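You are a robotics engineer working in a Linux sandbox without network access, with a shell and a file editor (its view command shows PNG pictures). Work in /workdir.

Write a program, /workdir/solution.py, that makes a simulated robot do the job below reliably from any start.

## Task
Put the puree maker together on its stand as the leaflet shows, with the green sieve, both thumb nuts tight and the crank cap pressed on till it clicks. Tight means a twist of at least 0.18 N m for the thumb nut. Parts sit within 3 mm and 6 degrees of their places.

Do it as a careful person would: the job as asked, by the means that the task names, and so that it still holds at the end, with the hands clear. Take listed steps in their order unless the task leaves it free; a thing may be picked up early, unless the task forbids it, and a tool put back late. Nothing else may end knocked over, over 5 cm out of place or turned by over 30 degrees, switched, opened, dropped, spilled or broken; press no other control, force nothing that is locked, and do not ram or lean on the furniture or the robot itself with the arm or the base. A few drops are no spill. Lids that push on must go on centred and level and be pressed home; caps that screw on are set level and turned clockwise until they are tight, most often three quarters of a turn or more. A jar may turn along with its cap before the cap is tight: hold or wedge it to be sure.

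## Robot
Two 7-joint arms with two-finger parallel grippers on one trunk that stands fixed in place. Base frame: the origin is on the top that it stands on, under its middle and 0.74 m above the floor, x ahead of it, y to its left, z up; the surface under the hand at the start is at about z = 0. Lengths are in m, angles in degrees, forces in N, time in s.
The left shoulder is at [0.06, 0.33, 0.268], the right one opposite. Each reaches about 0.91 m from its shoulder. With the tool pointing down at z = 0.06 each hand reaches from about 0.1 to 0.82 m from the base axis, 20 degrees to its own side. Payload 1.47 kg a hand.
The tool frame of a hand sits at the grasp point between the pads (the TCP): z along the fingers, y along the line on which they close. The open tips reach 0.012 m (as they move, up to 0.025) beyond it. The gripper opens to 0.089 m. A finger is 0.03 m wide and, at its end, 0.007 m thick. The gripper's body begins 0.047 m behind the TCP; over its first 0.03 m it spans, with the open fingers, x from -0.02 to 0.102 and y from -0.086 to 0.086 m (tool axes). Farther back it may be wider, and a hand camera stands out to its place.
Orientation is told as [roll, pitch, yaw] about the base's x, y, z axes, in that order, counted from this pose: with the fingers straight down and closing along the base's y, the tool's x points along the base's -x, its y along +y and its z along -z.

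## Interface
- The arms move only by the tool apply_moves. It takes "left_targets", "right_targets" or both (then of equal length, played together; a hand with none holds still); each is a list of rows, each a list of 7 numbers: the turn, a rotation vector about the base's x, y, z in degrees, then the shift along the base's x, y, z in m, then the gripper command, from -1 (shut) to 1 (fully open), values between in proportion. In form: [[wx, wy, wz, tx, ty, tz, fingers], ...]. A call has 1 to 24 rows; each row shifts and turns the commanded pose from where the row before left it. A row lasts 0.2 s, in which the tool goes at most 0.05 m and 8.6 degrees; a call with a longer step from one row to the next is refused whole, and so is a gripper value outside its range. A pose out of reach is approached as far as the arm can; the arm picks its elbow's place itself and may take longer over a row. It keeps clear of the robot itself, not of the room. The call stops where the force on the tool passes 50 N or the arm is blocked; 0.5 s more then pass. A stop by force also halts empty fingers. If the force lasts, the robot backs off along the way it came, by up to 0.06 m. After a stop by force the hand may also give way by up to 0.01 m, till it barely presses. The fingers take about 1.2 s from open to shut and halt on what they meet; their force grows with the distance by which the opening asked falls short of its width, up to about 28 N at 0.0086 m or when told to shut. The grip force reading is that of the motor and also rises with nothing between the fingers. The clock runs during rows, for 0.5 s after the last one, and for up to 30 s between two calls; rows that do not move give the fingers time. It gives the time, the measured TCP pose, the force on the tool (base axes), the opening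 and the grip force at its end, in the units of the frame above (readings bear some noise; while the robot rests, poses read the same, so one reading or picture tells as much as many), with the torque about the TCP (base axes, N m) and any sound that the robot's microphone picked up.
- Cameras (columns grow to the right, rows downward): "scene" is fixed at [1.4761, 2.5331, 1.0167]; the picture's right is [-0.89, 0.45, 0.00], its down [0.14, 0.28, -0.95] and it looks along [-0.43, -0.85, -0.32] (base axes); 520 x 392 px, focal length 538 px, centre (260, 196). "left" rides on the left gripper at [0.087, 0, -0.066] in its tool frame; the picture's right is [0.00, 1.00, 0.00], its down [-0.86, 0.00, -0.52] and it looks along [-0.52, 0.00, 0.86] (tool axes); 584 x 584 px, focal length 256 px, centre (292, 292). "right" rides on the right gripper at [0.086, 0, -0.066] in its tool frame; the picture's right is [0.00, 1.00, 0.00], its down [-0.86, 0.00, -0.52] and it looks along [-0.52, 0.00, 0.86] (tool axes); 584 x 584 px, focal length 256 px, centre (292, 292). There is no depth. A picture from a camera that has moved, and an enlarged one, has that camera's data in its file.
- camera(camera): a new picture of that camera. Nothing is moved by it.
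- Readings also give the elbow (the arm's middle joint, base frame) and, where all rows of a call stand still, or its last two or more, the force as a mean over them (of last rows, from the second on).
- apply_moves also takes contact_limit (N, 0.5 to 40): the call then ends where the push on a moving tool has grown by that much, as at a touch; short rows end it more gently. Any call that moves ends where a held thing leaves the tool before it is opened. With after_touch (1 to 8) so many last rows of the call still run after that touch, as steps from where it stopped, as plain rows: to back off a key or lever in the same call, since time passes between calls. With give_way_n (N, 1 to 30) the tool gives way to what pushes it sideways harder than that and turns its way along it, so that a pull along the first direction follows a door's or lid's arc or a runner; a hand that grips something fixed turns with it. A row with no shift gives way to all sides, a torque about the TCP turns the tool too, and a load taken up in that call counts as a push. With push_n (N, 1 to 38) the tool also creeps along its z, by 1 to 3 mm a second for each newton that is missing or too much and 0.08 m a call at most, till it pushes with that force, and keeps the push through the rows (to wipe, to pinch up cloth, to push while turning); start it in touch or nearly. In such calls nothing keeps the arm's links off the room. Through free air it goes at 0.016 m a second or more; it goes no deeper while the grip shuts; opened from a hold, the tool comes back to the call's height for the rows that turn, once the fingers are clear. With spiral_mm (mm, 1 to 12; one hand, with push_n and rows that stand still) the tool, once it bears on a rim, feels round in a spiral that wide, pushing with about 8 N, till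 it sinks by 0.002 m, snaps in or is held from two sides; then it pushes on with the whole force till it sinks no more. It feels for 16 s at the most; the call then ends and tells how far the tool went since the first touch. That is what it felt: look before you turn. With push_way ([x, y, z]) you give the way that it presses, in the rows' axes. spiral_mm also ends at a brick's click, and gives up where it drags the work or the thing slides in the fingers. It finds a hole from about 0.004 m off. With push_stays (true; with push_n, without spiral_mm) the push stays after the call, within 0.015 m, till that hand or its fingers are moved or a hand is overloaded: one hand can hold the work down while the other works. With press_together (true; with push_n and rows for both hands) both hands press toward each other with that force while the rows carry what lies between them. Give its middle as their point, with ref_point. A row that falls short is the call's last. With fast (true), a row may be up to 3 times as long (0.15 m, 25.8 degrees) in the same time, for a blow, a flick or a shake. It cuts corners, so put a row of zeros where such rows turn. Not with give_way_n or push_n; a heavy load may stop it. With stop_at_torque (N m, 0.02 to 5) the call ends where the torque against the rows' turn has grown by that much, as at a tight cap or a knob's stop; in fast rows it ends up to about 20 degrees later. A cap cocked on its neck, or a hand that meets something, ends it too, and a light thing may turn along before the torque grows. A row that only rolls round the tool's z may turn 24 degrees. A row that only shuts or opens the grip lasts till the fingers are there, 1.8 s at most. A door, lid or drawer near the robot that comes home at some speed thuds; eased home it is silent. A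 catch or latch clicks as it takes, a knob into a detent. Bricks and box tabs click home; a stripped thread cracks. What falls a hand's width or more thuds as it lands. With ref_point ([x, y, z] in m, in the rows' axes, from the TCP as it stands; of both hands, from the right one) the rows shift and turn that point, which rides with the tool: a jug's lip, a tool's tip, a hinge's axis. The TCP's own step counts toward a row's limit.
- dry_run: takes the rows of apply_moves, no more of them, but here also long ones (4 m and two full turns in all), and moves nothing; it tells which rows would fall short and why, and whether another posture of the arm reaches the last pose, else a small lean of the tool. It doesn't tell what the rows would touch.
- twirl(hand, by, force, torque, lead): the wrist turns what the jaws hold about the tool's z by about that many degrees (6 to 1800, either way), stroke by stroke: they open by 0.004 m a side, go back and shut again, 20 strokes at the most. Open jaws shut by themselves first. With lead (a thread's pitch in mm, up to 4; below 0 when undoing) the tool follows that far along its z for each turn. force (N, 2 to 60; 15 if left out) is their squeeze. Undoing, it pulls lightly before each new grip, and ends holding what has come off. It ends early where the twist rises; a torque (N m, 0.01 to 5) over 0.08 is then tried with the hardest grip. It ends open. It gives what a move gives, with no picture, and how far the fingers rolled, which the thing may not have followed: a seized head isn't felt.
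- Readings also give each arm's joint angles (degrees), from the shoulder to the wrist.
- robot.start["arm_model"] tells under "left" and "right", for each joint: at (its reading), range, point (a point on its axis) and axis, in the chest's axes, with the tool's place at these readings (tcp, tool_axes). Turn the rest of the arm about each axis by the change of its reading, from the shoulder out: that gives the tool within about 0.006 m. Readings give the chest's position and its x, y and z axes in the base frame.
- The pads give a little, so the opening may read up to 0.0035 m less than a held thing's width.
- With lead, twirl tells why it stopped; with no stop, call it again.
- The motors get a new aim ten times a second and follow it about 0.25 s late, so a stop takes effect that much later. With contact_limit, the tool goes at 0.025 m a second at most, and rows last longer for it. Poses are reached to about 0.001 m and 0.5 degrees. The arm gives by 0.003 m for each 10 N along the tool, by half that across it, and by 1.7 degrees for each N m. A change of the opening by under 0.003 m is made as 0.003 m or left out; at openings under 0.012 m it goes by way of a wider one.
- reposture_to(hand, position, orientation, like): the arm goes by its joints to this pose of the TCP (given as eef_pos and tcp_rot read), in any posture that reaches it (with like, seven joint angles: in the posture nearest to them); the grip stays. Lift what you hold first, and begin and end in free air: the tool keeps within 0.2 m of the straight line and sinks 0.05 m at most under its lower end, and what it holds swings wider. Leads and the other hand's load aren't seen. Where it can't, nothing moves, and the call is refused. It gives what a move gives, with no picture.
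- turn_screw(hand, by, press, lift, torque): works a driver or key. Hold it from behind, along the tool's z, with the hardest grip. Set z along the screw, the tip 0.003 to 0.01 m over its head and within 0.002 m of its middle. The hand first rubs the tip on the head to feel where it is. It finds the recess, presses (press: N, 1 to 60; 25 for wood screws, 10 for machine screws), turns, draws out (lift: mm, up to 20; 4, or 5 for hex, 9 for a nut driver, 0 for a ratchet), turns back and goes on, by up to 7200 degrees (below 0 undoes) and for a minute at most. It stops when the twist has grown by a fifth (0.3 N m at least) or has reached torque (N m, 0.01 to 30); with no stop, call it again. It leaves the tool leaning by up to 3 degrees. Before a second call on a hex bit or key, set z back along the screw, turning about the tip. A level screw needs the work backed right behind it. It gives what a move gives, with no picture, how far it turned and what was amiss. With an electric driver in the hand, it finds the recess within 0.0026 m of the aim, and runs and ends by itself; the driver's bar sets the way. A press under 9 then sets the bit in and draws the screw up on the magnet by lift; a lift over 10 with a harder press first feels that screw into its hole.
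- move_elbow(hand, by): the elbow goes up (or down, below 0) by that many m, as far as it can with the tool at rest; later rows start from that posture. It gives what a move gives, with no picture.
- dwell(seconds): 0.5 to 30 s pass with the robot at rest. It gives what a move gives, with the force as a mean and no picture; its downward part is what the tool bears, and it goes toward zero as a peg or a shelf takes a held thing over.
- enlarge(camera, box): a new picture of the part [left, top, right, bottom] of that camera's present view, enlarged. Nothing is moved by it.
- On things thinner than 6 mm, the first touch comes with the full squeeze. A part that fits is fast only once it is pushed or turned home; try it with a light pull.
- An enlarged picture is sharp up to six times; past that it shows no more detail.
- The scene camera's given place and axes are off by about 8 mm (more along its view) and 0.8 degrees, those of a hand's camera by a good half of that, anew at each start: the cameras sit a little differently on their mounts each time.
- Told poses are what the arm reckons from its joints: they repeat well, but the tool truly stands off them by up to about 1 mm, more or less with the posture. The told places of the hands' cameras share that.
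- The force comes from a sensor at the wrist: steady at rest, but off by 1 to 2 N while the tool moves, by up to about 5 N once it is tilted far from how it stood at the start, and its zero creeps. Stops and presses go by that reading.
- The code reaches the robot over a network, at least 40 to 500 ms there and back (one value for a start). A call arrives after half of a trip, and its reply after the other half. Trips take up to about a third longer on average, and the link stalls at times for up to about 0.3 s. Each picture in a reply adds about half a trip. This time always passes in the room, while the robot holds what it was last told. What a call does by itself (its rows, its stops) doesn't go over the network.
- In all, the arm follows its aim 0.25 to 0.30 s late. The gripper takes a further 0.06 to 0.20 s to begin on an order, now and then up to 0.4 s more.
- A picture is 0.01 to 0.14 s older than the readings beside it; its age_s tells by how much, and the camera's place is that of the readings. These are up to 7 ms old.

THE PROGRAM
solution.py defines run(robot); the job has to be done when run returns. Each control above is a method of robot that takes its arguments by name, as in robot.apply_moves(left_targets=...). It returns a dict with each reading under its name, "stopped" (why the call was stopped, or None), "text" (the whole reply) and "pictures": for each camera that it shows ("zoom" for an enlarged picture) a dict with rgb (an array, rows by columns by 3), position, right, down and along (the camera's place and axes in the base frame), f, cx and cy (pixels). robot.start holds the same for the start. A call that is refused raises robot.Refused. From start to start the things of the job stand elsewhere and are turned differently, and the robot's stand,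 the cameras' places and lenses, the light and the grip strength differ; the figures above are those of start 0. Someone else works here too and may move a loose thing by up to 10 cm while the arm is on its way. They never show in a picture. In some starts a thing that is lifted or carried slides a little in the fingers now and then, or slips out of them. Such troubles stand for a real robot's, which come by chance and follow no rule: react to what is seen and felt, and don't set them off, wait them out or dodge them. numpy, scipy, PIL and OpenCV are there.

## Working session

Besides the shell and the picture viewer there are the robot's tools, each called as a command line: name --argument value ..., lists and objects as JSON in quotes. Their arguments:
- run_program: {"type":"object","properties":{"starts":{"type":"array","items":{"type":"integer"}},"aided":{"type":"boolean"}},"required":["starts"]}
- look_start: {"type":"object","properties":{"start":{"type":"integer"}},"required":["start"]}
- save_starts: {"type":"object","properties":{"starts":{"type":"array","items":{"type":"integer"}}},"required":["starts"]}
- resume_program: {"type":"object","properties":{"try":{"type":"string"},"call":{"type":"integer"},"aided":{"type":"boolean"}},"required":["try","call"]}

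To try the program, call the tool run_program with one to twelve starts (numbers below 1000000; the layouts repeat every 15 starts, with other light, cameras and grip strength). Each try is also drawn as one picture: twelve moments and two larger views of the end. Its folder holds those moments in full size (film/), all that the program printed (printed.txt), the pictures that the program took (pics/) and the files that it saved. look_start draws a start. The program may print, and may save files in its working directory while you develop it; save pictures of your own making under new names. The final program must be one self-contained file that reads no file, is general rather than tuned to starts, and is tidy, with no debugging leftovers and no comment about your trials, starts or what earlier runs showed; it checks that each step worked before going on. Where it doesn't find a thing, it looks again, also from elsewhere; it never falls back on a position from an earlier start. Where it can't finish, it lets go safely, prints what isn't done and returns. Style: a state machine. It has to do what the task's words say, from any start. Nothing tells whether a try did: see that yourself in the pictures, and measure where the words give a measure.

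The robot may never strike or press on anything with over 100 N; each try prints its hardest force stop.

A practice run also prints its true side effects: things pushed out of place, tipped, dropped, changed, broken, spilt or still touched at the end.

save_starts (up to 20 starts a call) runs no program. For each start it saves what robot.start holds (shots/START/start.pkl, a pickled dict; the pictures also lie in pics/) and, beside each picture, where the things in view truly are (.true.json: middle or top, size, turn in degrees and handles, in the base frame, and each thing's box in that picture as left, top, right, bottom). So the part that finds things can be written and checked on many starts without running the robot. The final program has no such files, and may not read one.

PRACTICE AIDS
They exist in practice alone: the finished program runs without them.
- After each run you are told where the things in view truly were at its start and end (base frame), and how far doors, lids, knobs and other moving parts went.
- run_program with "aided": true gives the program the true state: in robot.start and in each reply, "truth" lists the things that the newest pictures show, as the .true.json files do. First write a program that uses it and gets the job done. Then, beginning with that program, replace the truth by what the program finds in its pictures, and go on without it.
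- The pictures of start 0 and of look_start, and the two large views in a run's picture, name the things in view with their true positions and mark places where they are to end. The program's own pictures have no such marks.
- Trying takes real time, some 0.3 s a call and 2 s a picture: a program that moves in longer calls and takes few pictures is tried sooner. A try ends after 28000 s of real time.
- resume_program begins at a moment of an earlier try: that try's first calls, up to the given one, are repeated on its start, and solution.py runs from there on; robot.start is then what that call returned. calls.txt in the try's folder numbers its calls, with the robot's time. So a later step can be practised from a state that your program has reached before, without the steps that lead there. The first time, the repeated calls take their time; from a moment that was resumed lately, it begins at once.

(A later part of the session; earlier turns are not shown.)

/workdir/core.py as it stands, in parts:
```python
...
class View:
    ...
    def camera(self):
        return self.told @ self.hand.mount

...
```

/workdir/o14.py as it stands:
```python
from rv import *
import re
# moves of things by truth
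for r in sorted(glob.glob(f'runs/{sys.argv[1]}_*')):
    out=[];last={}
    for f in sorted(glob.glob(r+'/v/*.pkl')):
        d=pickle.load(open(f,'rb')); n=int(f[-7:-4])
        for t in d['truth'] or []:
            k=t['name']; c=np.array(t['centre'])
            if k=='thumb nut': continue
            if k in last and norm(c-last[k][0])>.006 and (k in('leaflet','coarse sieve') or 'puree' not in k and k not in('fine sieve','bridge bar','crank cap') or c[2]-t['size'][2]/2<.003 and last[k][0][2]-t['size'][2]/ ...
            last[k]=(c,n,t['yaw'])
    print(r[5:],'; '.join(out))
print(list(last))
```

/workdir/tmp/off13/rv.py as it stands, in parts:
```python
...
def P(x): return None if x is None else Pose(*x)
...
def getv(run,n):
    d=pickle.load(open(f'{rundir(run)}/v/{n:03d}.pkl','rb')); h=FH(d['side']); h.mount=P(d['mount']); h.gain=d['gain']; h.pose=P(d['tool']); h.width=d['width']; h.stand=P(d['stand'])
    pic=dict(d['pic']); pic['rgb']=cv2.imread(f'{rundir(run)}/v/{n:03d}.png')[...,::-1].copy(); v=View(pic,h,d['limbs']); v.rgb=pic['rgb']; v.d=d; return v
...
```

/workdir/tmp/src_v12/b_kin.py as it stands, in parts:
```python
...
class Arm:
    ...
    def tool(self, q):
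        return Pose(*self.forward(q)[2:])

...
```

run_program --starts '[241,242,243,244,246,248,249,250,251,253,254,239]' --aided true

```text
start 241: the simulator could not run this start; take another

start 242: the program ran to its end; ended at 1191 s after 544 calls; force stops 0; side effects: none; picture: runs/041_start242/film.png
truly, at the start (base frame, m): puree bowl middle [0.336, 0.438, 0.026], turned -8.0 degrees; puree hopper middle [0.526, 0.31, 0.025], turned -124.0 degrees; fine sieve middle [0.473, 0.505, 0.009], turned -8.0 degrees; puree paddle middle [0.266, 0.02, 0.044], turned 32.0 degrees; bridge bar middle [0.093, 0.021, 0.008], turned -44.0 degrees; puree crank middle [0.159, 0.17, 0.02], turned -155.0 degrees; thumb nut middle [0.282, -0.165, 0.009], turned 80.0 degrees; thumb nut middle [0.353, 0.049, 0.009], turned 89.0 degrees; crank cap middle [0.398, 0.098, 0.01], turned 150.0 degrees; leaflet middle [0.628, 0.006, 0.133], turned -139.0 degrees
truly, at the end (base frame, m): puree bowl middle [0.307, 0.195, 0.038], turned -69.0 degrees; puree hopper middle [0.307, 0.194, 0.093], turned 45.0 degrees; fine sieve middle [0.307, 0.194, 0.08], turned -53.0 degrees; puree paddle middle [0.308, 0.192, 0.118], turned -13.0 degrees; bridge bar middle [0.308, 0.194, 0.126], turned -135.0 degrees; puree crank middle [0.282, 0.201, 0.156], turned 167.0 degrees; thumb nut middle [0.368, 0.255, 0.134], turned 78.0 degrees; crank cap middle [0.307, 0.194, 0.16], turned -173.0 degrees
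The puree maker is assembled.

start 243: the program ran to its end; ended at 1135 s after 559 calls; force stops 0; side effects: none; picture: runs/041_start243/film.png
truly, at the start (base frame, m): puree bowl middle [0.196, 0.412, 0.026], turned -168.0 degrees; puree hopper middle [0.374, 0.412, 0.025], turned -89.0 degrees; fine sieve middle [0.08, 0.591, 0.009], turned -35.0 degrees; puree paddle middle [0.401, 0.241, 0.044], turned -13.0 degrees; bridge bar middle [0.052, 0.168, 0.008], turned 38.0 degrees; puree crank middle [0.277, -0.106, 0.02], turned 47.0 degrees; thumb nut middle [0.364, 0.164, 0.009], turned -13.0 degrees; thumb nut middle [0.274, 0.066, 0.009], turned 15.0 degrees; crank cap middle [0.136, 0.028, 0.01], turned -124.0 degrees; leaflet middle [0.589, 0.151, 0.133], turned -94.0 degrees
truly, at the end (base frame, m): puree bowl middle [0.231, 0.206, 0.038], turned 145.0 degrees; puree hopper middle [0.231, 0.205, 0.093], turned -90.0 degrees; fine sieve middle [0.23, 0.205, 0.08], turned -109.0 degrees; puree paddle middle [0.233, 0.203, 0.118], turned 32.0 degrees; bridge bar middle [0.23, 0.204, 0.126], turned 90.0 degrees; puree crank middle [0.208, 0.191, 0.156], turned -149.0 degrees; thumb nut middle [0.23, 0.29, 0.134], turned -104.0 degrees; thumb nut middle [0.23, 0.12, 0.134], turned -7.0 degrees; crank cap middle [0.231, 0.204, 0.16], turned -85.0 degrees
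The puree maker is assembled.

start 244: the program ran to its end; ended at 1240 s after 759 calls; force stops 0; side effects: none; picture: runs/041_start244/film.png
truly, at the start (base frame, m): puree bowl middle [0.36, -0.065, 0.026], turned -165.0 degrees; puree hopper middle [0.238, 0.072, 0.025], turned -44.0 degrees; fine sieve middle [0.099, -0.165, 0.009], turned -111.0 degrees; puree paddle middle [0.435, -0.308, 0.044], turned 172.0 degrees; bridge bar middle [0.303, -0.456, 0.008], turned 157.0 degrees; puree crank middle [0.478, -0.434, 0.02], turned -26.0 degrees; thumb nut middle [0.177, -0.297, 0.009], turned -109.0 degrees; thumb nut middle [0.541, -0.199, 0.009], turned -16.0 degrees; crank cap middle [0.586, -0.225, 0.01], turned 162.0 degrees; leaflet middle [0.547, 0.043, 0.133], turned -49.0 degrees
truly, at the end (base frame, m): puree bowl middle [0.3, -0.187, 0.038], turned 165.0 degrees; puree hopper middle [0.3, -0.187, 0.093], turned -46.0 degrees; fine sieve middle [0.3, -0.187, 0.08], turned -81.0 degrees; puree paddle middle [0.299, -0.185, 0.118], turned -165.0 degrees; bridge bar middle [0.3, -0.187, 0.126], turned 135.0 degrees; puree crank middle [0.293, -0.212, 0.156], turned -105.0 degrees; thumb nut middle [0.24, -0.127, 0.134], turned -11.0 degrees; thumb nut middle [0.361, -0.248, 0.134], turned -127.0 degrees; crank cap middle [0.3, -0.186, 0.16], turned -75.0 degrees
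The puree maker is assembled.

start 246: the program ran to its end; ended at 1102 s after 728 calls; force stops 0; side effects: none; picture: runs/041_start246/film.png
truly, at the start (base frame, m): puree bowl middle [0.395, -0.084, 0.026], turned -130.0 degrees; puree hopper middle [0.238, 0.05, 0.025], turned 146.0 degrees; fine sieve middle [0.004, -0.141, 0.009], turned 23.0 degrees; puree paddle middle [0.49, -0.166, 0.044], turned -110.0 degrees; bridge bar middle [0.354, -0.421, 0.008], turned 13.0 degrees; puree crank middle [0.627, -0.266, 0.02], turned -166.0 degrees; thumb nut middle [0.195, -0.234, 0.009], turned -29.0 degrees; thumb nut middle [0.483, -0.327, 0.009], turned 166.0 degrees; crank cap middle [0.52, -0.466, 0.01], turned -74.0 degrees; leaflet middle [0.535, 0.082, 0.133], turned -39.0 degrees
truly, at the end (base frame, m): puree bowl middle [0.3, -0.186, 0.038], turned -161.0 degrees; puree hopper middle [0.301, -0.187, 0.093], turned -45.0 degrees; fine sieve middle [0.301, -0.187, 0.08], turned -67.0 degrees; puree paddle middle [0.3, -0.186, 0.118], turned -164.0 degrees; bridge bar middle [0.301, -0.187, 0.126], turned 135.0 degrees; puree crank middle [0.295, -0.213, 0.156], turned -105.0 degrees; thumb nut middle [0.361, -0.247, 0.134], turned 65.0 degrees; thumb nut middle [0.24, -0.127, 0.134], turned -177.0 degrees; crank cap middle [0.301, -0.187, 0.16], turned -12.0 degrees
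The puree maker is assembled.

start 248: the program ran to its end; ended at 1879 s after 1064 calls; force stops 0; side effects: none; picture: runs/041_start248/film.png
truly, at the start (base frame, m): puree bowl middle [0.024, 0.21, 0.026], turned -93.0 degrees; puree hopper middle [0.258, 0.25, 0.025], turned 89.0 degrees; fine sieve middle [0.124, 0.48, 0.009], turned 11.0 degrees; puree paddle middle [0.241, -0.046, 0.044], turned -66.0 degrees; bridge bar middle [0.056, -0.205, 0.008], turned 5.0 degrees; puree crank middle [0.241, -0.193, 0.02], turned -92.0 degrees; thumb nut middle [0.147, -0.101, 0.009], turned -28.0 degrees; thumb nut middle [0.362, 0.055, 0.009], turned -121.0 degrees; crank cap middle [0.329, -0.189, 0.01], turned 99.0 degrees; stoneware crock middle [0.55, -0.345, 0.043], turned -90.0 degrees; coarse sieve middle [0.27, 0.515, 0.009], turned -90.0 degrees; leaflet middle [0.533, 0.029, 0.133], turned -88.0 degrees
truly, at the end (base frame, m): puree bowl middle [0.181, 0.105, 0.038], turned 16.0 degrees; puree hopper middle [0.181, 0.105, 0.093], turned 90.0 degrees; fine sieve middle [0.181, 0.104, 0.08], turned -64.0 degrees; puree paddle middle [0.179, 0.104, 0.118], turned -89.0 degrees; bridge bar middle [0.181, 0.105, 0.126], turned -90.0 degrees; puree crank middle [0.158, 0.092, 0.156], turned -149.0 degrees; thumb nut middle [0.18, 0.02, 0.134], turned 67.0 degrees; thumb nut middle [0.18, 0.19, 0.134], turned -129.0 degrees; crank cap middle [0.181, 0.105, 0.16], turned 153.0 degrees
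The first thumb nut slipped out of the fingers.
The second thumb nut slipped out of the fingers.
The crank cap slipped out of the fingers.
The crank cap slipped out of the fingers.
The hopper slipped out of the fingers.
The bridge bar slipped out of the fingers.
The bridge bar slipped out of the fingers.
The bridge bar slipped out of the fingers.
The puree maker is assembled.

start 249: the program ran to its end; ended at 1351 s after 650 calls; force stops 0; side effects: none; picture: runs/041_start249/film.png
truly, at the start (base frame, m): puree bowl middle [0.271, 0.357, 0.026], turned -111.0 degrees; puree hopper middle [0.52, 0.219, 0.025], turned -134.0 degrees; fine sieve middle [0.43, 0.538, 0.009], turned 97.0 degrees; puree paddle middle [0.206, -0.066, 0.044], turned -91.0 degrees; bridge bar middle [0.342, -0.072, 0.008], turned 58.0 degrees; puree crank middle [0.177, 0.228, 0.02], turned 57.0 degrees; thumb nut middle [0.15, 0.129, 0.009], turned -106.0 degrees; thumb nut middle [0.371, 0.105, 0.009], turned 117.0 degrees; leaflet middle [0.595, -0.032, 0.133], turned -134.0 degrees
truly, at the end (base frame, m): puree bowl middle [0.308, 0.195, 0.038], turned -154.0 degrees; puree hopper middle [0.307, 0.195, 0.093], turned -135.0 degrees; fine sieve middle [0.307, 0.194, 0.08], turned 38.0 degrees; puree paddle middle [0.309, 0.192, 0.118], turned -14.0 degrees; bridge bar middle [0.308, 0.194, 0.126], turned 45.0 degrees; puree crank middle [0.282, 0.2, 0.156], turned 166.0 degrees; thumb nut middle [0.368, 0.255, 0.134], turned -103.0 degrees; thumb nut middle [0.247, 0.134, 0.134], turned -163.0 degrees; crank cap middle [0.308, 0.194, 0.16], turned -158.0 degrees
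The crank cap slipped out of the fingers.
The puree maker is assembled.

start 250: the program ran to its end; ended at 1248 s after 732 calls; force stops 0; side effects: none; picture: runs/041_start250/film.png
truly, at the start (base frame, m): puree bowl middle [0.281, 0.401, 0.026], turned 26.0 degrees; puree hopper middle [0.517, 0.293, 0.025], turned -24.0 degrees; fine sieve middle [0.603, 0.534, 0.009], turned 86.0 degrees; puree paddle middle [0.177, 0.114, 0.045], turned -31.0 degrees; bridge bar middle [0.167, -0.182, 0.008], turned -13.0 degrees; puree crank middle [0.384, 0.035, 0.02], turned 77.0 degrees; thumb nut middle [0.347, 0.101, 0.009], turned 102.0 degrees; thumb nut middle [0.087, -0.066, 0.009], turned 85.0 degrees; crank cap middle [0.232, -0.035, 0.01], turned 179.0 degrees; leaflet middle [0.607, -0.016, 0.133], turned -130.0 degrees; coarse sieve middle [0.661, 0.421, 0.009], turned -135.0 degrees
truly, at the end (base frame, m): puree bowl middle [0.307, 0.194, 0.038], turned -18.0 degrees; puree hopper middle [0.308, 0.195, 0.093], turned 46.0 degrees; fine sieve middle [0.307, 0.194, 0.08], turned 41.0 degrees; puree paddle middle [0.308, 0.192, 0.118], turned -14.0 degrees; bridge bar middle [0.307, 0.194, 0.126], turned 45.0 degrees; puree crank middle [0.282, 0.201, 0.156], turned 166.0 degrees; thumb nut middle [0.368, 0.255, 0.134], turned -145.0 degrees; thumb nut middle [0.247, 0.134, 0.134], turned 58.0 degrees; crank cap middle [0.308, 0.194, 0.16], turned -175.0 degrees
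The puree maker is assembled.

start 251: the program ran to its end; ended at 1142 s after 542 calls; force stops 1, the hardest at 50 N; side effects: none; picture: runs/041_start251/film.png
truly, at the start (base frame, m): puree bowl middle [0.434, 0.118, 0.026], turned -146.0 degrees; puree hopper middle [0.545, 0.264, 0.025], turned -131.0 degrees; fine sieve middle [0.345, 0.397, 0.009], turned 51.0 degrees; puree paddle middle [0.331, 0.02, 0.044], turned 34.0 degrees; bridge bar middle [0.024, 0.139, 0.008], turned -22.0 degrees; puree crank middle [0.138, 0.062, 0.02], turned -151.0 degrees; thumb nut middle [0.199, -0.157, 0.009], turned 94.0 degrees; thumb nut middle [0.189, 0.287, 0.009], turned -158.0 degrees; crank cap middle [0.115, -0.083, 0.01], turned -94.0 degrees; coarse sieve middle [0.661, 0.421, 0.009], turned -135.0 degrees; leaflet middle [0.609, 0.007, 0.133], turned -127.0 degrees
truly, at the end (base frame, m): puree bowl middle [0.308, 0.196, 0.038], turned -130.0 degrees; puree hopper middle [0.308, 0.195, 0.093], turned 45.0 degrees; fine sieve middle [0.308, 0.195, 0.08], turned 7.0 degrees; puree paddle middle [0.309, 0.193, 0.118], turned -14.0 degrees; bridge bar middle [0.308, 0.195, 0.126], turned 45.0 degrees; puree crank middle [0.282, 0.202, 0.156], turned 166.0 degrees; thumb nut middle [0.247, 0.134, 0.134], turned 46.0 degrees; thumb nut middle [0.368, 0.255, 0.134], turned 144.0 degrees; crank cap middle [0.308, 0.195, 0.16], turned -116.0 degrees
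The puree maker is assembled.

start 253: the program ran to its end; ended at 810 s after 455 calls; force stops 0; side effects: none; picture: runs/041_start253/film.png
truly, at the start (base frame, m): puree bowl middle [0.093, 0.167, 0.026], turned 174.0 degrees; puree hopper middle [0.353, 0.301, 0.025], turned -87.0 degrees; fine sieve middle [0.213, 0.404, 0.009], turned 91.0 degrees; puree paddle middle [0.312, -0.139, 0.044], turned 149.0 degrees; bridge bar middle [0.179, -0.118, 0.008], turned 80.0 degrees; puree crank middle [0.396, 0.124, 0.02], turned -33.0 degrees; thumb nut middle [0.077, -0.087, 0.009], turned -70.0 degrees; thumb nut middle [0.46, -0.139, 0.009], turned -78.0 degrees; crank cap middle [0.394, -0.303, 0.01], turned 91.0 degrees; leaflet middle [0.572, 0.185, 0.133], turned -89.0 degrees
truly, at the end (base frame, m): puree bowl middle [0.231, 0.106, 0.038], turned -141.0 degrees; puree hopper middle [0.231, 0.105, 0.093], turned -90.0 degrees; fine sieve middle [0.23, 0.105, 0.08], turned 76.0 degrees; puree paddle middle [0.23, 0.107, 0.118], turned 152.0 degrees; bridge bar middle [0.229, 0.105, 0.126], turned 90.0 degrees; puree crank middle [0.396, 0.124, 0.02], turned -33.0 degrees; thumb nut middle [0.155, 0.228, 0.009], turned -15.0 degrees; thumb nut middle [0.38, -0.019, 0.009], turned -46.0 degrees; crank cap middle [0.421, -0.219, 0.01], turned -117.0 degrees
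Too many tries at the first thumb nut.
Not done: first thumb nut, second thumb nut, crank, crank cap.

start 254: the program ran to its end; ended at 1273 s after 706 calls; force stops 0; side effects: none; picture: runs/041_start254/film.png
truly, at the start (base frame, m): puree bowl middle [0.376, 0.413, 0.026], turned -156.0 degrees; puree hopper middle [0.552, 0.262, 0.025], turned -132.0 degrees; fine sieve middle [0.46, 0.522, 0.009], turned -10.0 degrees; puree paddle middle [0.18, -0.155, 0.044], turned -133.0 degrees; bridge bar middle [0.117, -0.024, 0.008], turned 43.0 degrees; puree crank middle [0.325, 0.041, 0.02], turned -63.0 degrees; thumb nut middle [0.264, 0.306, 0.009], turned 9.0 degrees; thumb nut middle [0.397, 0.133, 0.009], turned 10.0 degrees; leaflet middle [0.555, -0.033, 0.133], turned -129.0 degrees; coarse sieve middle [0.661, 0.421, 0.009], turned -135.0 degrees
truly, at the end (base frame, m): puree bowl middle [0.309, 0.195, 0.038], turned 158.0 degrees; puree hopper middle [0.308, 0.194, 0.093], turned 45.0 degrees; fine sieve middle [0.308, 0.194, 0.08], turned -70.0 degrees; puree paddle middle [0.306, 0.195, 0.118], turned -134.0 degrees; bridge bar middle [0.308, 0.194, 0.126], turned 45.0 degrees; puree crank middle [0.282, 0.2, 0.156], turned 165.0 degrees; thumb nut middle [0.368, 0.255, 0.134], turned 58.0 degrees; thumb nut middle [0.247, 0.134, 0.134], turned 92.0 degrees; crank cap middle [0.308, 0.194, 0.16], turned -66.0 degrees
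The puree maker is assembled.

start 239: the program ran to its end; ended at 1066 s after 520 calls; force stops 0; side effects: none; picture: runs/041_start239/film.png
truly, at the start (base frame, m): puree bowl middle [0.375, 0.413, 0.026], turned -156.0 degrees; puree hopper middle [0.551, 0.262, 0.025], turned -132.0 degrees; fine sieve middle [0.46, 0.523, 0.009], turned -10.0 degrees; puree paddle middle [0.181, -0.155, 0.044], turned -133.0 degrees; bridge bar middle [0.117, -0.024, 0.008], turned 43.0 degrees; puree crank middle [0.325, 0.041, 0.02], turned -63.0 degrees; thumb nut middle [0.264, 0.306, 0.009], turned 9.0 degrees; thumb nut middle [0.397, 0.134, 0.009], turned 10.0 degrees; leaflet middle [0.555, -0.033, 0.133], turned -129.0 degrees; coarse sieve middle [0.661, 0.421, 0.009], turned -135.0 degrees
truly, at the end (base frame, m): puree bowl middle [0.308, 0.196, 0.038], turned 158.0 degrees; puree hopper middle [0.308, 0.195, 0.093], turned 45.0 degrees; fine sieve middle [0.308, 0.194, 0.08], turned -70.0 degrees; puree paddle middle [0.306, 0.195, 0.118], turned -136.0 degrees; bridge bar middle [0.308, 0.194, 0.126], turned 45.0 degrees; puree crank middle [0.283, 0.202, 0.156], turned 164.0 degrees; thumb nut middle [0.247, 0.134, 0.134], turned -121.0 degrees; thumb nut middle [0.368, 0.255, 0.134], turned 8.0 degrees; crank cap middle [0.308, 0.194, 0.16], turned -103.0 degrees
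The puree maker is assembled.
```

```bash
cd /workdir; grep -v "\* dry" runs/041_start253/log.txt | sed -n '/AFRESH/,$p' | grep -v "held\|carried\|check\|down\|hover" | cut -c1-190 | tail -40; echo; grep -n "TIGHT" runs/041_start253/log.txt; echo; grep -B8 -A6 "passed its limit" runs/041_start251/log.txt | cut -c1-220; wc -l tmp/drawn13.txt; grep FAIL tmp/drawn13.txt
```

```text
628s c362 v100   search 0 [0.15 0.22 0.0143]
640s c368 v103   match 0.94
640s c368 v103   EXAMINE 3  0 0 [0.16 0.23 0.00] 36.0
640s c369 v104   search 0 [0.15 0.23 0.0143]
653s c375 v107   match 0.93
653s c375 v107   EXAMINE 3  0 0 [0.16 0.23 0.00] 36.0
653s c376 v108   search 0 [0.16 0.24 0.0143]
666s c382 v111   match 0.91
666s c382 v111   EXAMINE 3  0 0 [0.16 0.23 0.00] 36.0
666s c383 v112   search 0 [0.16 0.24 0.0143]
679s c389 v115   match 0.93
679s c389 v115   EXAMINE 3  0 0 [0.16 0.23 0.00] 36.0
679s c390 v116   search 0 [0.15 0.22 0.0143]
692s c396 v119   match 0.94
692s c396 v119   EXAMINE 3  0 0 [0.16 0.23 0.00] 36.0
692s c397 v120   search 0 [0.15 0.22 0.0143]
706s c403 v123   match 0.94
706s c403 v123   EXAMINE 3  0 0 [0.16 0.23 0.00] 36.0
706s c404 v124   search 0 [0.15 0.22 0.0143]
718s c410 v127   match 0.94
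718s c410 v127   EXAMINE 3  0 0 [0.16 0.23 0.00] 36.0
718s c411 v128   search 0 [0.15 0.22 0.0143]
731s c417 v131   match 0.94
731s c417 v131   EXAMINE 3  0 0 [0.16 0.23 0.00] 36.0
731s c418 v132   search 0 [0.16 0.22 0.0143]
748s c424 v135   match 0.93
748s c424 v135   EXAMINE 3  0 0 [0.16 0.23 0.00] 36.0
748s c425 v136   search 0 [0.16 0.24 0.0143]
762s c431 v139   match 0.94
762s c431 v139   EXAMINE 3  0 0 [0.16 0.23 0.00] 36.0
762s c432 v140   search 0 [0.16 0.24 0.0143]
774s c438 v143   match 0.94
774s c438 v143   EXAMINE 3  0 0 [0.16 0.23 0.00] 36.0
774s c439 v144   search 0 [0.17 0.24 0.0143]
788s c445 v147   match 0.92
788s c445 v147   EXAMINE 3  0 0 [0.16 0.23 0.00] 36.0
788s c446 v148   search 0 [0.16 0.24 0.0143]
800s c452 v151   match 0.94
800s c452 v151   EXAMINE 3  0 0 [0.16 0.23 0.00] 36.0
810s c455 v151 end

5:70s c42 v14 TIGHT first thumb nut 100 [-122.6 -71.7 0.00]
6:70s c42 v14 TIGHT second thumb nut 11.9 [-135.0 35.9 0.00]
7:70s c42 v14 TIGHT crank cap 8.1 [7.6 -84.1 0.00]

31s c19 v6 leaflet 4.7
46s c28 v10 cal right [-0.58 -4.6 -4.7 -1.4 -0.82 -0.43] [308.8 194.6 0.00] -135.2 0.91
69s c43 v14 cal left [-1.2 -5.4 -8.5 3.9 -2.4 -0.51] [308.1 194.7 0.00] -135.3 0.92
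69s c43 v14 missing () early (first thumb nut)
69s c43 v14 TIGHT first thumb nut 11.6 [133.8 -33.9 0.00]
69s c43 v14 TIGHT second thumb nut 8.8 [-127.8 59.7 0.00]
69s c43 v14 TIGHT crank cap 11.9 [-129.5 -31.2 0.00]
106s c48 v15 FIRST THUMB NUT left cost 4.4 aside 24 [-48 -22 21 174 21 52 5] [-57 -4 -12 156 15 50 20] ()
110s c51 v15    * apply_moves stopped in row 7 (left hand): the force on the tool passed its limit at 50 N (the readings are from after the stop); the commanded pose is n {}
110s c51 v15   shun pick
125s c59 v15 REFUSED reposture_to it found no way there; nothing moved
130s c61 v15   BY ROWS True [-14.0 1.00 15.0 1.00 -2.0 -0.00 1.00]
131s c63 v16 FIRST THUMB NUT right cost 3.3 aside 24 [54 37 23 112 3 14 -40] [60 13 13 150 -3 -6 -5] ()
131s c65 v16    * dry right hand would fall short: row 6, 7, 8, 9, 10, 11, 12, 13 (row 6: the arm would meet the other arm; short by 0.024 m and 1.0 degrees; another posture of the a
136s c68 v17   hover [-0.58 -0.49] 10.7 1.00
240 tmp/drawn13.txt
273 [0.18, 0.1] 99 ['bar aside 6', 'FAIL second thumb nut no plan'] 18
```

```bash
cd /workdir && sed -n 46,56p runs/041_start251/calls.txt | cut -c1-700; export OMP_NUM_THREADS=1; ls runs/041_start251/ runs/041_start251/film | head -40; python3 rv.py 041_251 -15 -16
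```

```text
46 103.8 s reposture_to
47 105.5 s apply_moves
48 105.5 s camera
49 105.9 s dry_run
50 108.1 s dry_run
51 110.4 s apply_moves
52 110.8 s dry_run
53 112.6 s apply_moves
54 115.1 s reposture_to
55 118.2 s reposture_to
56 121.5 s reposture_to
runs/041_start251/:
calls.txt
film
film.png
log.txt
pics
printed.txt
solution.py
v

runs/041_start251/film:
00_0s.png
01_43s.png
02_67s.png
03_140s.png
04_179s.png
05_254s.png
06_319s.png
07_448s.png
08_557s.png
09_817s.png
10_1029s.png
11_1142s.png
```

View /workdir/tmp/a.png

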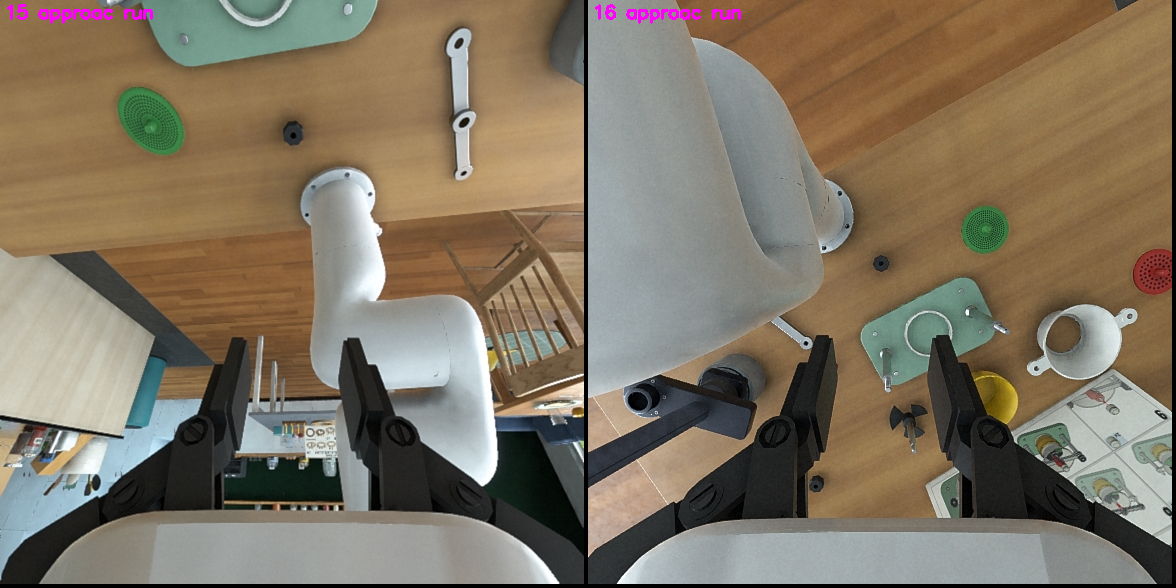

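```bash
cd /workdir && cp core.py tmp/probe_core.py && cat core.py > solution.py && cat >> solution.py <<'EOF'

def note(*a): pass
def run(robot):
    team=[]
    r=robot.dwell(seconds=0.5)
    print({k:v for k,v in r.items() if k.startswith(('left_','right_'))})
    g=2*r['left_width']/0.089-1
    for i in range(27):
        r=robot.apply_moves(left_targets=[[0,0,0,0,0,-0.01,g]],contact_limit=8)
        print(i,r['left_eef_pos'],r['left_tcp_rot'],r['left_contact_force'],r['left_ft_torque'],r['left_joint angles'],r['stopped'])
        if r['stopped'] or r['left_eef_pos'][2]<0.105: break
    for c in ('left','right','scene'): robot.camera(camera=c)
EOF
tail -5 core.py
```

```text
        return self.examine if self.thing.rest.tip else self.choose


def run(robot):
    Job(robot).run()
```

resume_program --try "041_start251" --call 50

```text
start 251: the program ran to its end; ended at 136 s after 30 calls; force stops 0; side effects: none; picture: runs/042_start251/film.png
truly, at the start (base frame, m): puree bowl middle [0.434, 0.118, 0.026], turned -146.0 degrees; puree hopper middle [0.545, 0.264, 0.025], turned -131.0 degrees; fine sieve middle [0.345, 0.397, 0.009], turned 51.0 degrees; puree paddle middle [0.331, 0.02, 0.044], turned 34.0 degrees; bridge bar middle [0.024, 0.139, 0.008], turned -22.0 degrees; puree crank middle [0.138, 0.062, 0.02], turned -151.0 degrees; thumb nut middle [0.199, -0.157, 0.009], turned 94.0 degrees; thumb nut middle [0.189, 0.287, 0.009], turned -158.0 degrees; crank cap middle [0.115, -0.083, 0.01], turned -94.0 degrees; coarse sieve middle [0.661, 0.421, 0.009], turned -135.0 degrees; leaflet middle [0.609, 0.007, 0.133], turned -127.0 degrees
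truly, at the end (base frame, m): puree bowl middle [0.434, 0.118, 0.026], turned -146.0 degrees; puree hopper middle [0.545, 0.264, 0.025], turned -131.0 degrees; fine sieve middle [0.345, 0.397, 0.009], turned 51.0 degrees; puree paddle middle [0.331, 0.02, 0.044], turned 34.0 degrees; bridge bar middle [0.024, 0.139, 0.008], turned -22.0 degrees; puree crank middle [0.138, 0.062, 0.02], turned -151.0 degrees; thumb nut middle [0.199, -0.157, 0.009], turned 94.0 degrees; thumb nut middle [0.189, 0.287, 0.009], turned -158.0 degrees; crank cap middle [0.115, -0.083, 0.01], turned -94.0 degrees
, -7.3, 102.3, -15.0] None
8 [0.2173, 0.2515, 0.2698] [0.2, -24.0, 127.6] [-0.2, -0.2, -0.4] [0.04, 0.0, 0.0] [38.6, -40.7, -1.9, 143.3, -7.3, 100.7, -14.9] None
9 [0.2175, 0.2515, 0.2603] [0.2, -24.0, 127.6] [-0.7, -0.4, 0.1] [0.05, -0.1, -0.04] [38.5, -40.7, -2.0, 144.8, -7.3, 99.1, -14.7] None
10 [0.2172, 0.2516, 0.2498] [0.2, -24.0, 127.6] [-0.3, -0.3, 0.1] [0.04, -0.03, -0.01] [38.5, -40.6, -2.0, 146.5, -7.3, 97.3, -14.6] None
11 [0.2172, 0.2516, 0.2404] [0.2, -24.0, 127.6] [-0.5, -0.7, -0.2] [0.1, -0.06, -0.04] [38.4, -40.4, -2.0, 147.9, -7.3, 95.8, -14.4] None
12 [0.2174, 0.2514, 0.23] [0.2, -24.0, 127.6] [-0.5, -0.3, 0.2] [0.03, -0.07, -0.03] [38.4, -40.1, -2.1, 149.5, -7.3, 94.0, -14.3] None
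13 [0.2173, 0.2515, 0.2202] [0.2, -24.0, 127.6] [-0.5, -0.4, 0.0] [0.07, -0.06, -0.03] [38.3, -39.8, -2.1, 150.9, -7.4, 92.2, -14.1] None
14 [0.217, 0.2517, 0.2101] [0.2, -24.0, 127.6] [-0.4, -0.3, 0.6] [0.0, -0.07, -0.02] [38.2, -39.5, -2.1, 152.4, -7.4, 90.4, -14.0] None
15 [0.2172, 0.2512, 0.2002] [0.2, -24.0, 127.6] [-0.7, -0.3, -0.4] [0.06, -0.09, -0.05] [38.2, -38.9, -2.2, 153.7, -7.5, 88.5, -13.9] None
16 [0.217, 0.2512, 0.1898] [0.2, -24.0, 127.6] [-0.5, 0.1, -0.2] [-0.01, -0.06, -0.01] [38.1, -38.3, -2.2, 155.1, -7.5, 86.6, -13.7] None
17 [0.2169, 0.2512, 0.1802] [0.2, -24.0, 127.6] [-0.8, -0.3, -0.5] [0.06, -0.09, -0.04] [38.0, -37.7, -2.2, 156.3, -7.6, 84.7, -13.5] None
18 [0.2171, 0.2512, 0.1698] [0.2, -24.0, 127.6] [-0.5, -0.4, -0.3] [0.06, -0.05, -0.03] [38.0, -36.9, -2.3, 157.6, -7.7, 82.6, -13.4] None
19 [0.2168, 0.2515, 0.16] [0.2, -24.0, 127.6] [-0.6, 0.0, -0.2] [0.01, -0.07, -0.02] [37.9, -36.0, -2.3, 158.8, -7.8, 80.6, -13.2] None
20 [0.2168, 0.2513, 0.1504] [0.2, -24.0, 127.6] [-0.4, 0.1, 0.2] [-0.01, -0.05, 0.0] [37.8, -35.1, -2.3, 159.9, -7.9, 78.6, -13.0] None
21 [0.2168, 0.2512, 0.1402] [0.2, -24.1, 127.6] [-0.3, -0.2, -0.3] [0.04, -0.02, -0.02] [37.7, -33.9, -2.4, 161.0, -8.0, 76.3, -12.8] None
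22 [0.217, 0.2514, 0.13] [0.2, -24.0, 127.6] [-0.8, -0.5, -0.3] [0.08, -0.09, -0.05] [37.6, -32.6, -2.4, 162.0, -8.1, 74.0, -12.6] None
23 [0.2168, 0.2515, 0.1205] [0.2, -24.0, 127.6] [-0.5, -0.3, 0.0] [0.04, -0.06, -0.04] [37.5, -31.3, -2.5, 162.9, -8.2, 71.8, -12.5] None
24 [0.217, 0.2515, 0.1098] [0.2, -24.1, 127.6] [-0.3, -0.2, -0.3] [0.05, -0.03, -0.02] [37.4, -29.6, -2.5, 163.8, -8.4, 69.2, -12.3] None
25 [0.2169, 0.2519, 0.1001] [0.2, -24.1, 127.6] [-0.7, 0.0, -0.4] [0.02, -0.07, -0.03] [37.3, -28.1, -2.6, 164.7, -8.6, 66.9, -12.1] None
```

```bash
cd /workdir && head -c 1500 runs/042_start251/printed.txt; echo; export OMP_NUM_THREADS=1; python3 o14.py 041 | cut -c1-200; cat core.py > solution.py && cat >> solution.py <<'EOF'

def note(*a): pass
def run(robot):
    r=robot.start
    g=2*(0.0275+0.018)/0.089-1
    r=robot.apply_moves(left_targets=[[0,0,0,0,0,-(0.36-0.1155)/7,g]]*7)
    print(r['text'])
    for c in ('left','right','scene'): robot.camera(camera=c)
EOF
```

```text
{'left_eef_pos': [0.2169, 0.2513, 0.3602], 'left_tcp_rot': [0.2, -24.0, 127.6], 'left_contact_force': [-0.5, -0.4, -0.1], 'left_mean force': [-0.68, -0.33, -0.13], 'left_ft_torque': [0.06, -0.07, -0.03], 'left_width': 0.0452, 'left_finger_force': 0.1, 'left_joint angles': [39.1, -38.4, -1.6, 127.1, -7.3, 114.5, -16.0], 'left_elbow': [-0.048, 0.4199, 0.5298], 'right_eef_pos': [0.061, -0.792, 0.421], 'right_tcp_rot': [0.0, -0.2, 90.2], 'right_contact_force': [0.0, 0.1, 0.2], 'right_mean force': [-0.01, 0.08, 0.28], 'right_ft_torque': [-0.01, 0.0, 0.01], 'right_width': 0.0888, 'right_finger_force': 0.0, 'right_joint angles': [-68.4, 0.0, -21.5, 85.0, 0.0, 95.2, 0.0], 'right_elbow': [0.0601, -0.3818, 0.561]}
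0 [0.2171, 0.2512, 0.3502] [0.2, -24.0, 127.6] [-0.7, -0.1, 0.0] [0.01, -0.1, -0.03] [39.1, -38.8, -1.7, 129.0, -7.3, 113.0, -15.9] None
1 [0.2173, 0.2511, 0.3401] [0.2, -24.0, 127.6] [-0.7, -0.1, 0.2] [0.01, -0.1, -0.03] [39.0, -39.2, -1.7, 130.9, -7.2, 111.5, -15.7] None
2 [0.2172, 0.2511, 0.33] [0.2, -24.0, 127.6] [-0.8, 0.1, 0.1] [-0.02, -0.11, -0.03] [39.0, -39.6, -1.7, 132.8, -7.2, 110.0, -15.6] None
3 [0.2174, 0.2513, 0.3201] [0.2, -24.0, 127.6] [-0.2, -0.2, -0.6] [0.05, 0.0, 0.0] [38.9, -39.9, -1.7, 134.6, -7.2, 108.5, -15.5] None
4 [0.2169, 0.2518, 0.3099] [0.2, -24.0, 127.6] [-0.7, -0.2, -0.4] [0.04, -0.08, -0.03] [38.8, -40.3, -1.8, 136.5, -7.2, 107.0, -15.4] None
5 [0.2171, 0.252, 0.2999] [0.2, -24.1, 127.6] [-0.8, -0.1, -0.6] [0.04, -0.08, -0.03] [38.8, -40.5, -1
041_start239 cap v28-29 [-17. -84.] 2
041_start242 
041_start243 bar v52-53 [-22.  64.] 3
041_start244 
041_start246 
041_start248 cap v95-96 [  69. -411.] 117; cap v99-100 [ 34. -18.] -170; cap v103-104 [-35. 465.] -7; hopper v123-124 [-6.  3.] 6
041_start249 cap v28-29 [-95.  13.] 2; cap v76-77 [109.  24.] 265; cap v84-85 [  40. -238.] 11
041_start250 hopper v31-32 [50. -5.] 1; hopper v32-33 [ 8. -1.] 0
041_start251 cap v29-30 [ 61. -24.] 1
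041_start253 
041_start254 
['puree bowl', 'puree hopper', 'fine sieve', 'puree paddle', 'bridge bar', 'puree crank', 'crank cap', 'stoneware crock', 'leaflet', 'coarse sieve']
```

resume_program --try "041_start251" --call 50

```text
start 251: the program ran to its end; ended at 111 s after 4 calls; force stops 0; side effects: none; picture: runs/043_start251/film.png
truly, at the start (base frame, m): puree bowl middle [0.434, 0.118, 0.026], turned -146.0 degrees; puree hopper middle [0.545, 0.264, 0.025], turned -131.0 degrees; fine sieve middle [0.345, 0.397, 0.009], turned 51.0 degrees; puree paddle middle [0.331, 0.02, 0.044], turned 34.0 degrees; bridge bar middle [0.024, 0.139, 0.008], turned -22.0 degrees; puree crank middle [0.138, 0.062, 0.02], turned -151.0 degrees; thumb nut middle [0.199, -0.157, 0.009], turned 94.0 degrees; thumb nut middle [0.189, 0.287, 0.009], turned -158.0 degrees; crank cap middle [0.115, -0.083, 0.01], turned -94.0 degrees; coarse sieve middle [0.661, 0.421, 0.009], turned -135.0 degrees; leaflet middle [0.609, 0.007, 0.133], turned -127.0 degrees
truly, at the end (base frame, m): puree bowl middle [0.434, 0.118, 0.026], turned -146.0 degrees; puree hopper middle [0.545, 0.264, 0.025], turned -131.0 degrees; fine sieve middle [0.345, 0.397, 0.009], turned 51.0 degrees; puree paddle middle [0.331, 0.02, 0.044], turned 34.0 degrees; bridge bar middle [0.024, 0.139, 0.008], turned -22.0 degrees; puree crank middle [0.138, 0.062, 0.02], turned -151.0 degrees; thumb nut middle [0.199, -0.157, 0.009], turned 94.0 degrees; thumb nut middle [0.189, 0.287, 0.009], turned -158.0 degrees; crank cap middle [0.115, -0.083, 0.01], turned -94.0 degrees
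t: 110.1
left_eef_pos: [0.217, 0.2515, 0.116]
left_tcp_rot: [0.3, -24.3, 127.6]
left_contact_force: [-0.9, 0.0, 0.1]
left_ft_torque: [-0.01, -0.12, -0.04]
left_width: 0.0452
left_finger_force: 0.1
left_joint angles: [37.5, -30.4, -2.5, 163.2, -8.3, 70.9, -12.4]
left_elbow: [-0.0209, 0.395, 0.5471]
right_eef_pos: [0.061, -0.792, 0.421]
right_tcp_rot: [0.0, -0.2, 90.2]
right_contact_force: [0.1, 0.0, 0.3]
right_ft_torque: [0.0, 0.0, 0.0]
right_width: 0.0888
right_finger_force: 0.0
right_joint angles: [-68.4, 0.0, -21.5, 85.0, 0.0, 95.2, 0.0]
right_elbow: [0.0601, -0.3818, 0.561]
left joints allow a turn about the tool's z of: [230.0, -240.0]
chest position: [0.0003, -0.0001, 0.268]
chest axes: [[1.0, 0.0, 0.0], [0.0, 1.0, 0.0], [0.0, 0.0, 1.0]]
```

```bash
cd /workdir && export OMP_NUM_THREADS=1; python3 - <<'EOF'
from rv import *
v=getv('041_251',15); d=v.d
print(v.tool.p, v.tool.orientation, v.width)
print(d['limbs'][:24].round(3))
print({k:P(t[0]).p.round(3) for k,t in d['things'].items() if t[0]})
v=getv('041_251',16); d=v.d
print({k:P(t[0]).p.round(3) for k,t in d['things'].items() if t[0]})
for t in d['truth']: print(t['name'],t['centre'],t['yaw'])
EOF
cat src/b_kin.py | sed -n 1,95p; ls runs/043_start251/pics
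```

```text
[0.2171 0.251  0.3595] [  0.0113 -23.8779 127.6382] 0.0452
[[ 0.06   0.33   0.     0.065]
 [ 0.06   0.33   0.045  0.065]
 [ 0.06   0.33   0.089  0.065]
 [ 0.06   0.33   0.134  0.065]
 [ 0.06   0.33   0.179  0.065]
 [ 0.06   0.33   0.223  0.065]
 [ 0.06   0.33   0.268  0.065]
 [ 0.06   0.33   0.268  0.065]
 [ 0.042  0.345  0.312  0.065]
 [ 0.024  0.36   0.355  0.065]
 [ 0.006  0.375  0.399  0.065]
 [-0.012  0.39   0.443  0.065]
 [-0.03   0.405  0.487  0.065]
 [-0.048  0.42   0.53   0.065]
 [-0.048  0.42   0.53   0.055]
 [-0.01   0.39   0.542  0.055]
 [ 0.029  0.361  0.555  0.055]
 [ 0.068  0.331  0.567  0.055]
 [ 0.106  0.301  0.579  0.055]
 [ 0.145  0.271  0.591  0.055]
 [ 0.183  0.242  0.603  0.055]
 [ 0.222  0.212  0.615  0.055]
 [ 0.222  0.212  0.615  0.05 ]
 [ 0.28   0.171  0.589  0.05 ]]
{'stand': array([0.308, 0.195, 0.   ]), 'crock': array([ 0.249, -0.385, -0.   ]), 'hopper': array([ 0.546,  0.265, -0.   ]), 'bowl': array([ 0.434,  0.118, -0.   ]), 'green sieve': array([ 0.346,  0.398, -0.   ]), 'red sieve': array([ 0.663,  0.42 , -0.   ]), 'bridge bar': array([ 0.024,  0.141, -0.   ]), 'paddle': array([0.33 , 0.021, 0.   ]), 'crank': array([ 0.162,  0.076, -0.   ]), 'first thumb nut': array([ 0.188,  0.288, -0.   ]), 'second thumb nut': array([ 0.201, -0.155, -0.   ]), 'crank cap': array([ 0.11 , -0.083, -0.   ])}
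{'stand': array([0.308, 0.195, 0.   ]), 'crock': array([ 0.249, -0.385, -0.   ]), 'hopper': array([ 0.546,  0.265, -0.   ]), 'bowl': array([ 0.434,  0.118, -0.   ]), 'green sieve': array([ 0.346,  0.397, -0.   ]), 'red sieve': array([ 0.663,  0.42 , -0.   ]), 'bridge bar': array([ 0.024,  0.139, -0.   ]), 'paddle': array([0.33 , 0.021, 0.   ]), 'crank': array([ 0.162,  0.076, -0.   ]), 'first thumb nut': array([ 0.19 ,  0.286, -0.   ]), 'second thumb nut': array([ 0.201, -0.155, -0.   ]), 'crank cap': array([ 0.11 , -0.083, -0.   ])}
puree bowl [0.434, 0.118, 0.026] -146.0
puree hopper [0.545, 0.264, 0.025] -131.0
fine sieve [0.345, 0.397, 0.009] 51.0
puree paddle [0.331, 0.02, 0.044] 34.0
bridge bar [0.024, 0.139, 0.008] -22.0
puree crank [0.138, 0.062, 0.02] -151.0
thumb nut [0.199, -0.157, 0.009] 94.0
thumb nut [0.189, 0.287, 0.009] -158.0
crank cap [0.115, -0.083, 0.01] -94.0


# ---------------------------------------------------------------- kinematics

HAND_CORNERS = np.array([(0, 0.05, 0.025), (0, -0.05, 0.025), (0.103, 0, -0.053), (-0.056, 0, -0.078),
                         (0, 0.09, -0.04), (0, -0.09, -0.04)])


class Arm:
    """Forward and closed-form inverse kinematics, with all joints counted about +z or +y."""

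    def __init__(self, model, chest):
        points, axes = np.array(model["point"]), unit(np.array(model["axis"]))
        tcp, frame = np.array(model["tcp"]), np.array(model["tool_axes"]).T
        for i, reading in enumerate(rad(model["at"])):
            back = rotmat(-reading * axes[i])
            points[i + 1:] = (points[i + 1:] - points[i]) @ back.T + points[i]
            axes[i + 1:] = axes[i + 1:] @ back.T
            tcp, frame = back @ (tcp - points[i]) + points[i], back @ frame
        self.sign = np.sign(axes.sum(1))
        self.low, self.high = np.sort(rad(model["range"]) * self.sign[:, None]).T
        self.shoulder = points[0] + chest
        self.upper, self.fore, self.hand = (
            link * (1, 0, 1) for link in (points[3] - points[0], points[4] - points[3], tcp - points[4]))
        self.flange = np.round(frame)

    def forward(self, q):
        """Elbow, wrist and TCP positions and the tool's rotation."""
        q = np.asarray(q)
        m = turn(2, q[..., 0]) @ turn(1, q[..., 1]) @ turn(2, q[..., 2])
        elbow = self.shoulder + m @ self.upper
        m = m @ turn(1, q[..., 3])
        wrist = elbow + m @ self.fore
        m = m @ turn(2, q[..., 4]) @ turn(1, q[..., 5])
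        return elbow, wrist, wrist + m @ self.hand, m @ turn(2, q[..., 6]) @ self.flange

    def tool(self, q):
        return Pose(*self.forward(q)[2:])

    def lowest(self, q):
        """The height of the lowest point of wrist and hand, over all the given postures."""
        _, wrist, tcp, frame = self.forward(q)
        hand = tcp[..., 2, None] + frame[..., 2, :] @ HAND_CORNERS.T
        return min(hand.min(), wrist[..., 2].min() - 0.06)

    def limbs(self, q):
        """Spheres (x, y, z, radius) along the arm, from its foot to the gripper's body."""
        elbow, wrist, tcp, frame = self.forward(q)
        joints = [self.shoulder * (1, 1, 0), self.shoulder, elbow, wrist, tcp - 0.25 * frame[:, 2],
                  tcp - 0.11 * frame[:, 2]]
        return np.concatenate([np.c_[np.linspace(a, b, n), np.full(n, r)] for a, b, n, r in zip(
            joints, joints[1:], (7, 7, 8, 2, 4), (0.065, 0.065, 0.055, 0.05, 0.05))])

    def postures(self, pose):
        """The joint angles that reach a pose, sampled over the last joint's range."""
        q7 = rad(np.arange(-170, 171, 5.0))
        m6 = pose.R @ self.flange.T @ turn(2, -q7)
        wrist, hinge = pose.p - self.shoulder - m6 @ self.hand, m6[..., 1]
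        a, b = norm(self.upper), norm(self.fore)
        bend = (norm(wrist) ** 2 - a * a - b * b) / (2 * a * b)
        q4 = (np.arccos(bend.clip(-1, 1)) + np.arctan2(self.upper[0], self.upper[2])
              - np.arctan2(self.fore[0], self.fore[2]))
        elbow = turn(1, q4)
        line, forearm = unit(self.upper + elbow @ self.fore), elbow[..., 2]
        along = (line * forearm).sum(1)
        across = forearm - along[:, None] * line
        local = np.stack([line, unit(across), np.cross(line, unit(across))], -2)
        wrist = unit(wrist)
        lean = (wrist * hinge).sum(1)
        side = hinge - lean[:, None] * wrist
        swivel = -along * lean / np.maximum(norm(across) * norm(side), 1e-9)
        possible = (abs(bend) < 1) & (abs(swivel) < 1)
        rest = np.sqrt((1 - swivel ** 2).clip(0))[:, None] * np.cross(wrist, unit(side))
        found = []
        for branch in (1, -1):
            out = swivel[:, None] * unit(side) + branch * rest
            m3 = np.stack([wrist, out, np.cross(wrist, out)], -1) @ local
            n = np.swapaxes(m3 @ elbow, 1, 2) @ m6
            q5, q6 = np.arctan2(-n[:, 0, 1], n[:, 1, 1]), np.arctan2(-n[:, 2, 0], n[:, 2, 2])
            for s in (1, -1):
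                q = np.c_[np.arctan2(s * m3[:, 1, 2], s * m3[:, 0, 2]), s * np.arccos(m3[:, 2, 2].clip(-1, 1)),
                          np.arctan2(s * m3[:, 2, 1], -s * m3[:, 2, 0]), q4, q5, q6, q7]
                found.append(q[possible & ((q > self.low) & (q < self.high)).all(1)])
        return np.concatenate(found)

    def strain(self, q):
        """A cost that grows near the joints' ends, with a stretched arm and with the elbow's swivel."""
        room = np.minimum(q - self.low, self.high - q)
        near_end = (np.maximum(0, 1 - room / rad([25, 35, 25, 14, 12, 15, 35])) ** 2).sum(-1)
        stretched = np.maximum(0, 1 - (q[..., 3] - rad(22)) / rad(35)) ** 2
        swivel = np.sin(q[..., 4]) ** 2 + 0.3 * q[..., 2] ** 2
        return 4 * near_end + 4 * stretched + swivel
066_left.json
066_left.png
067_right.json
067_right.png
068_scene.json
068_scene.png
```

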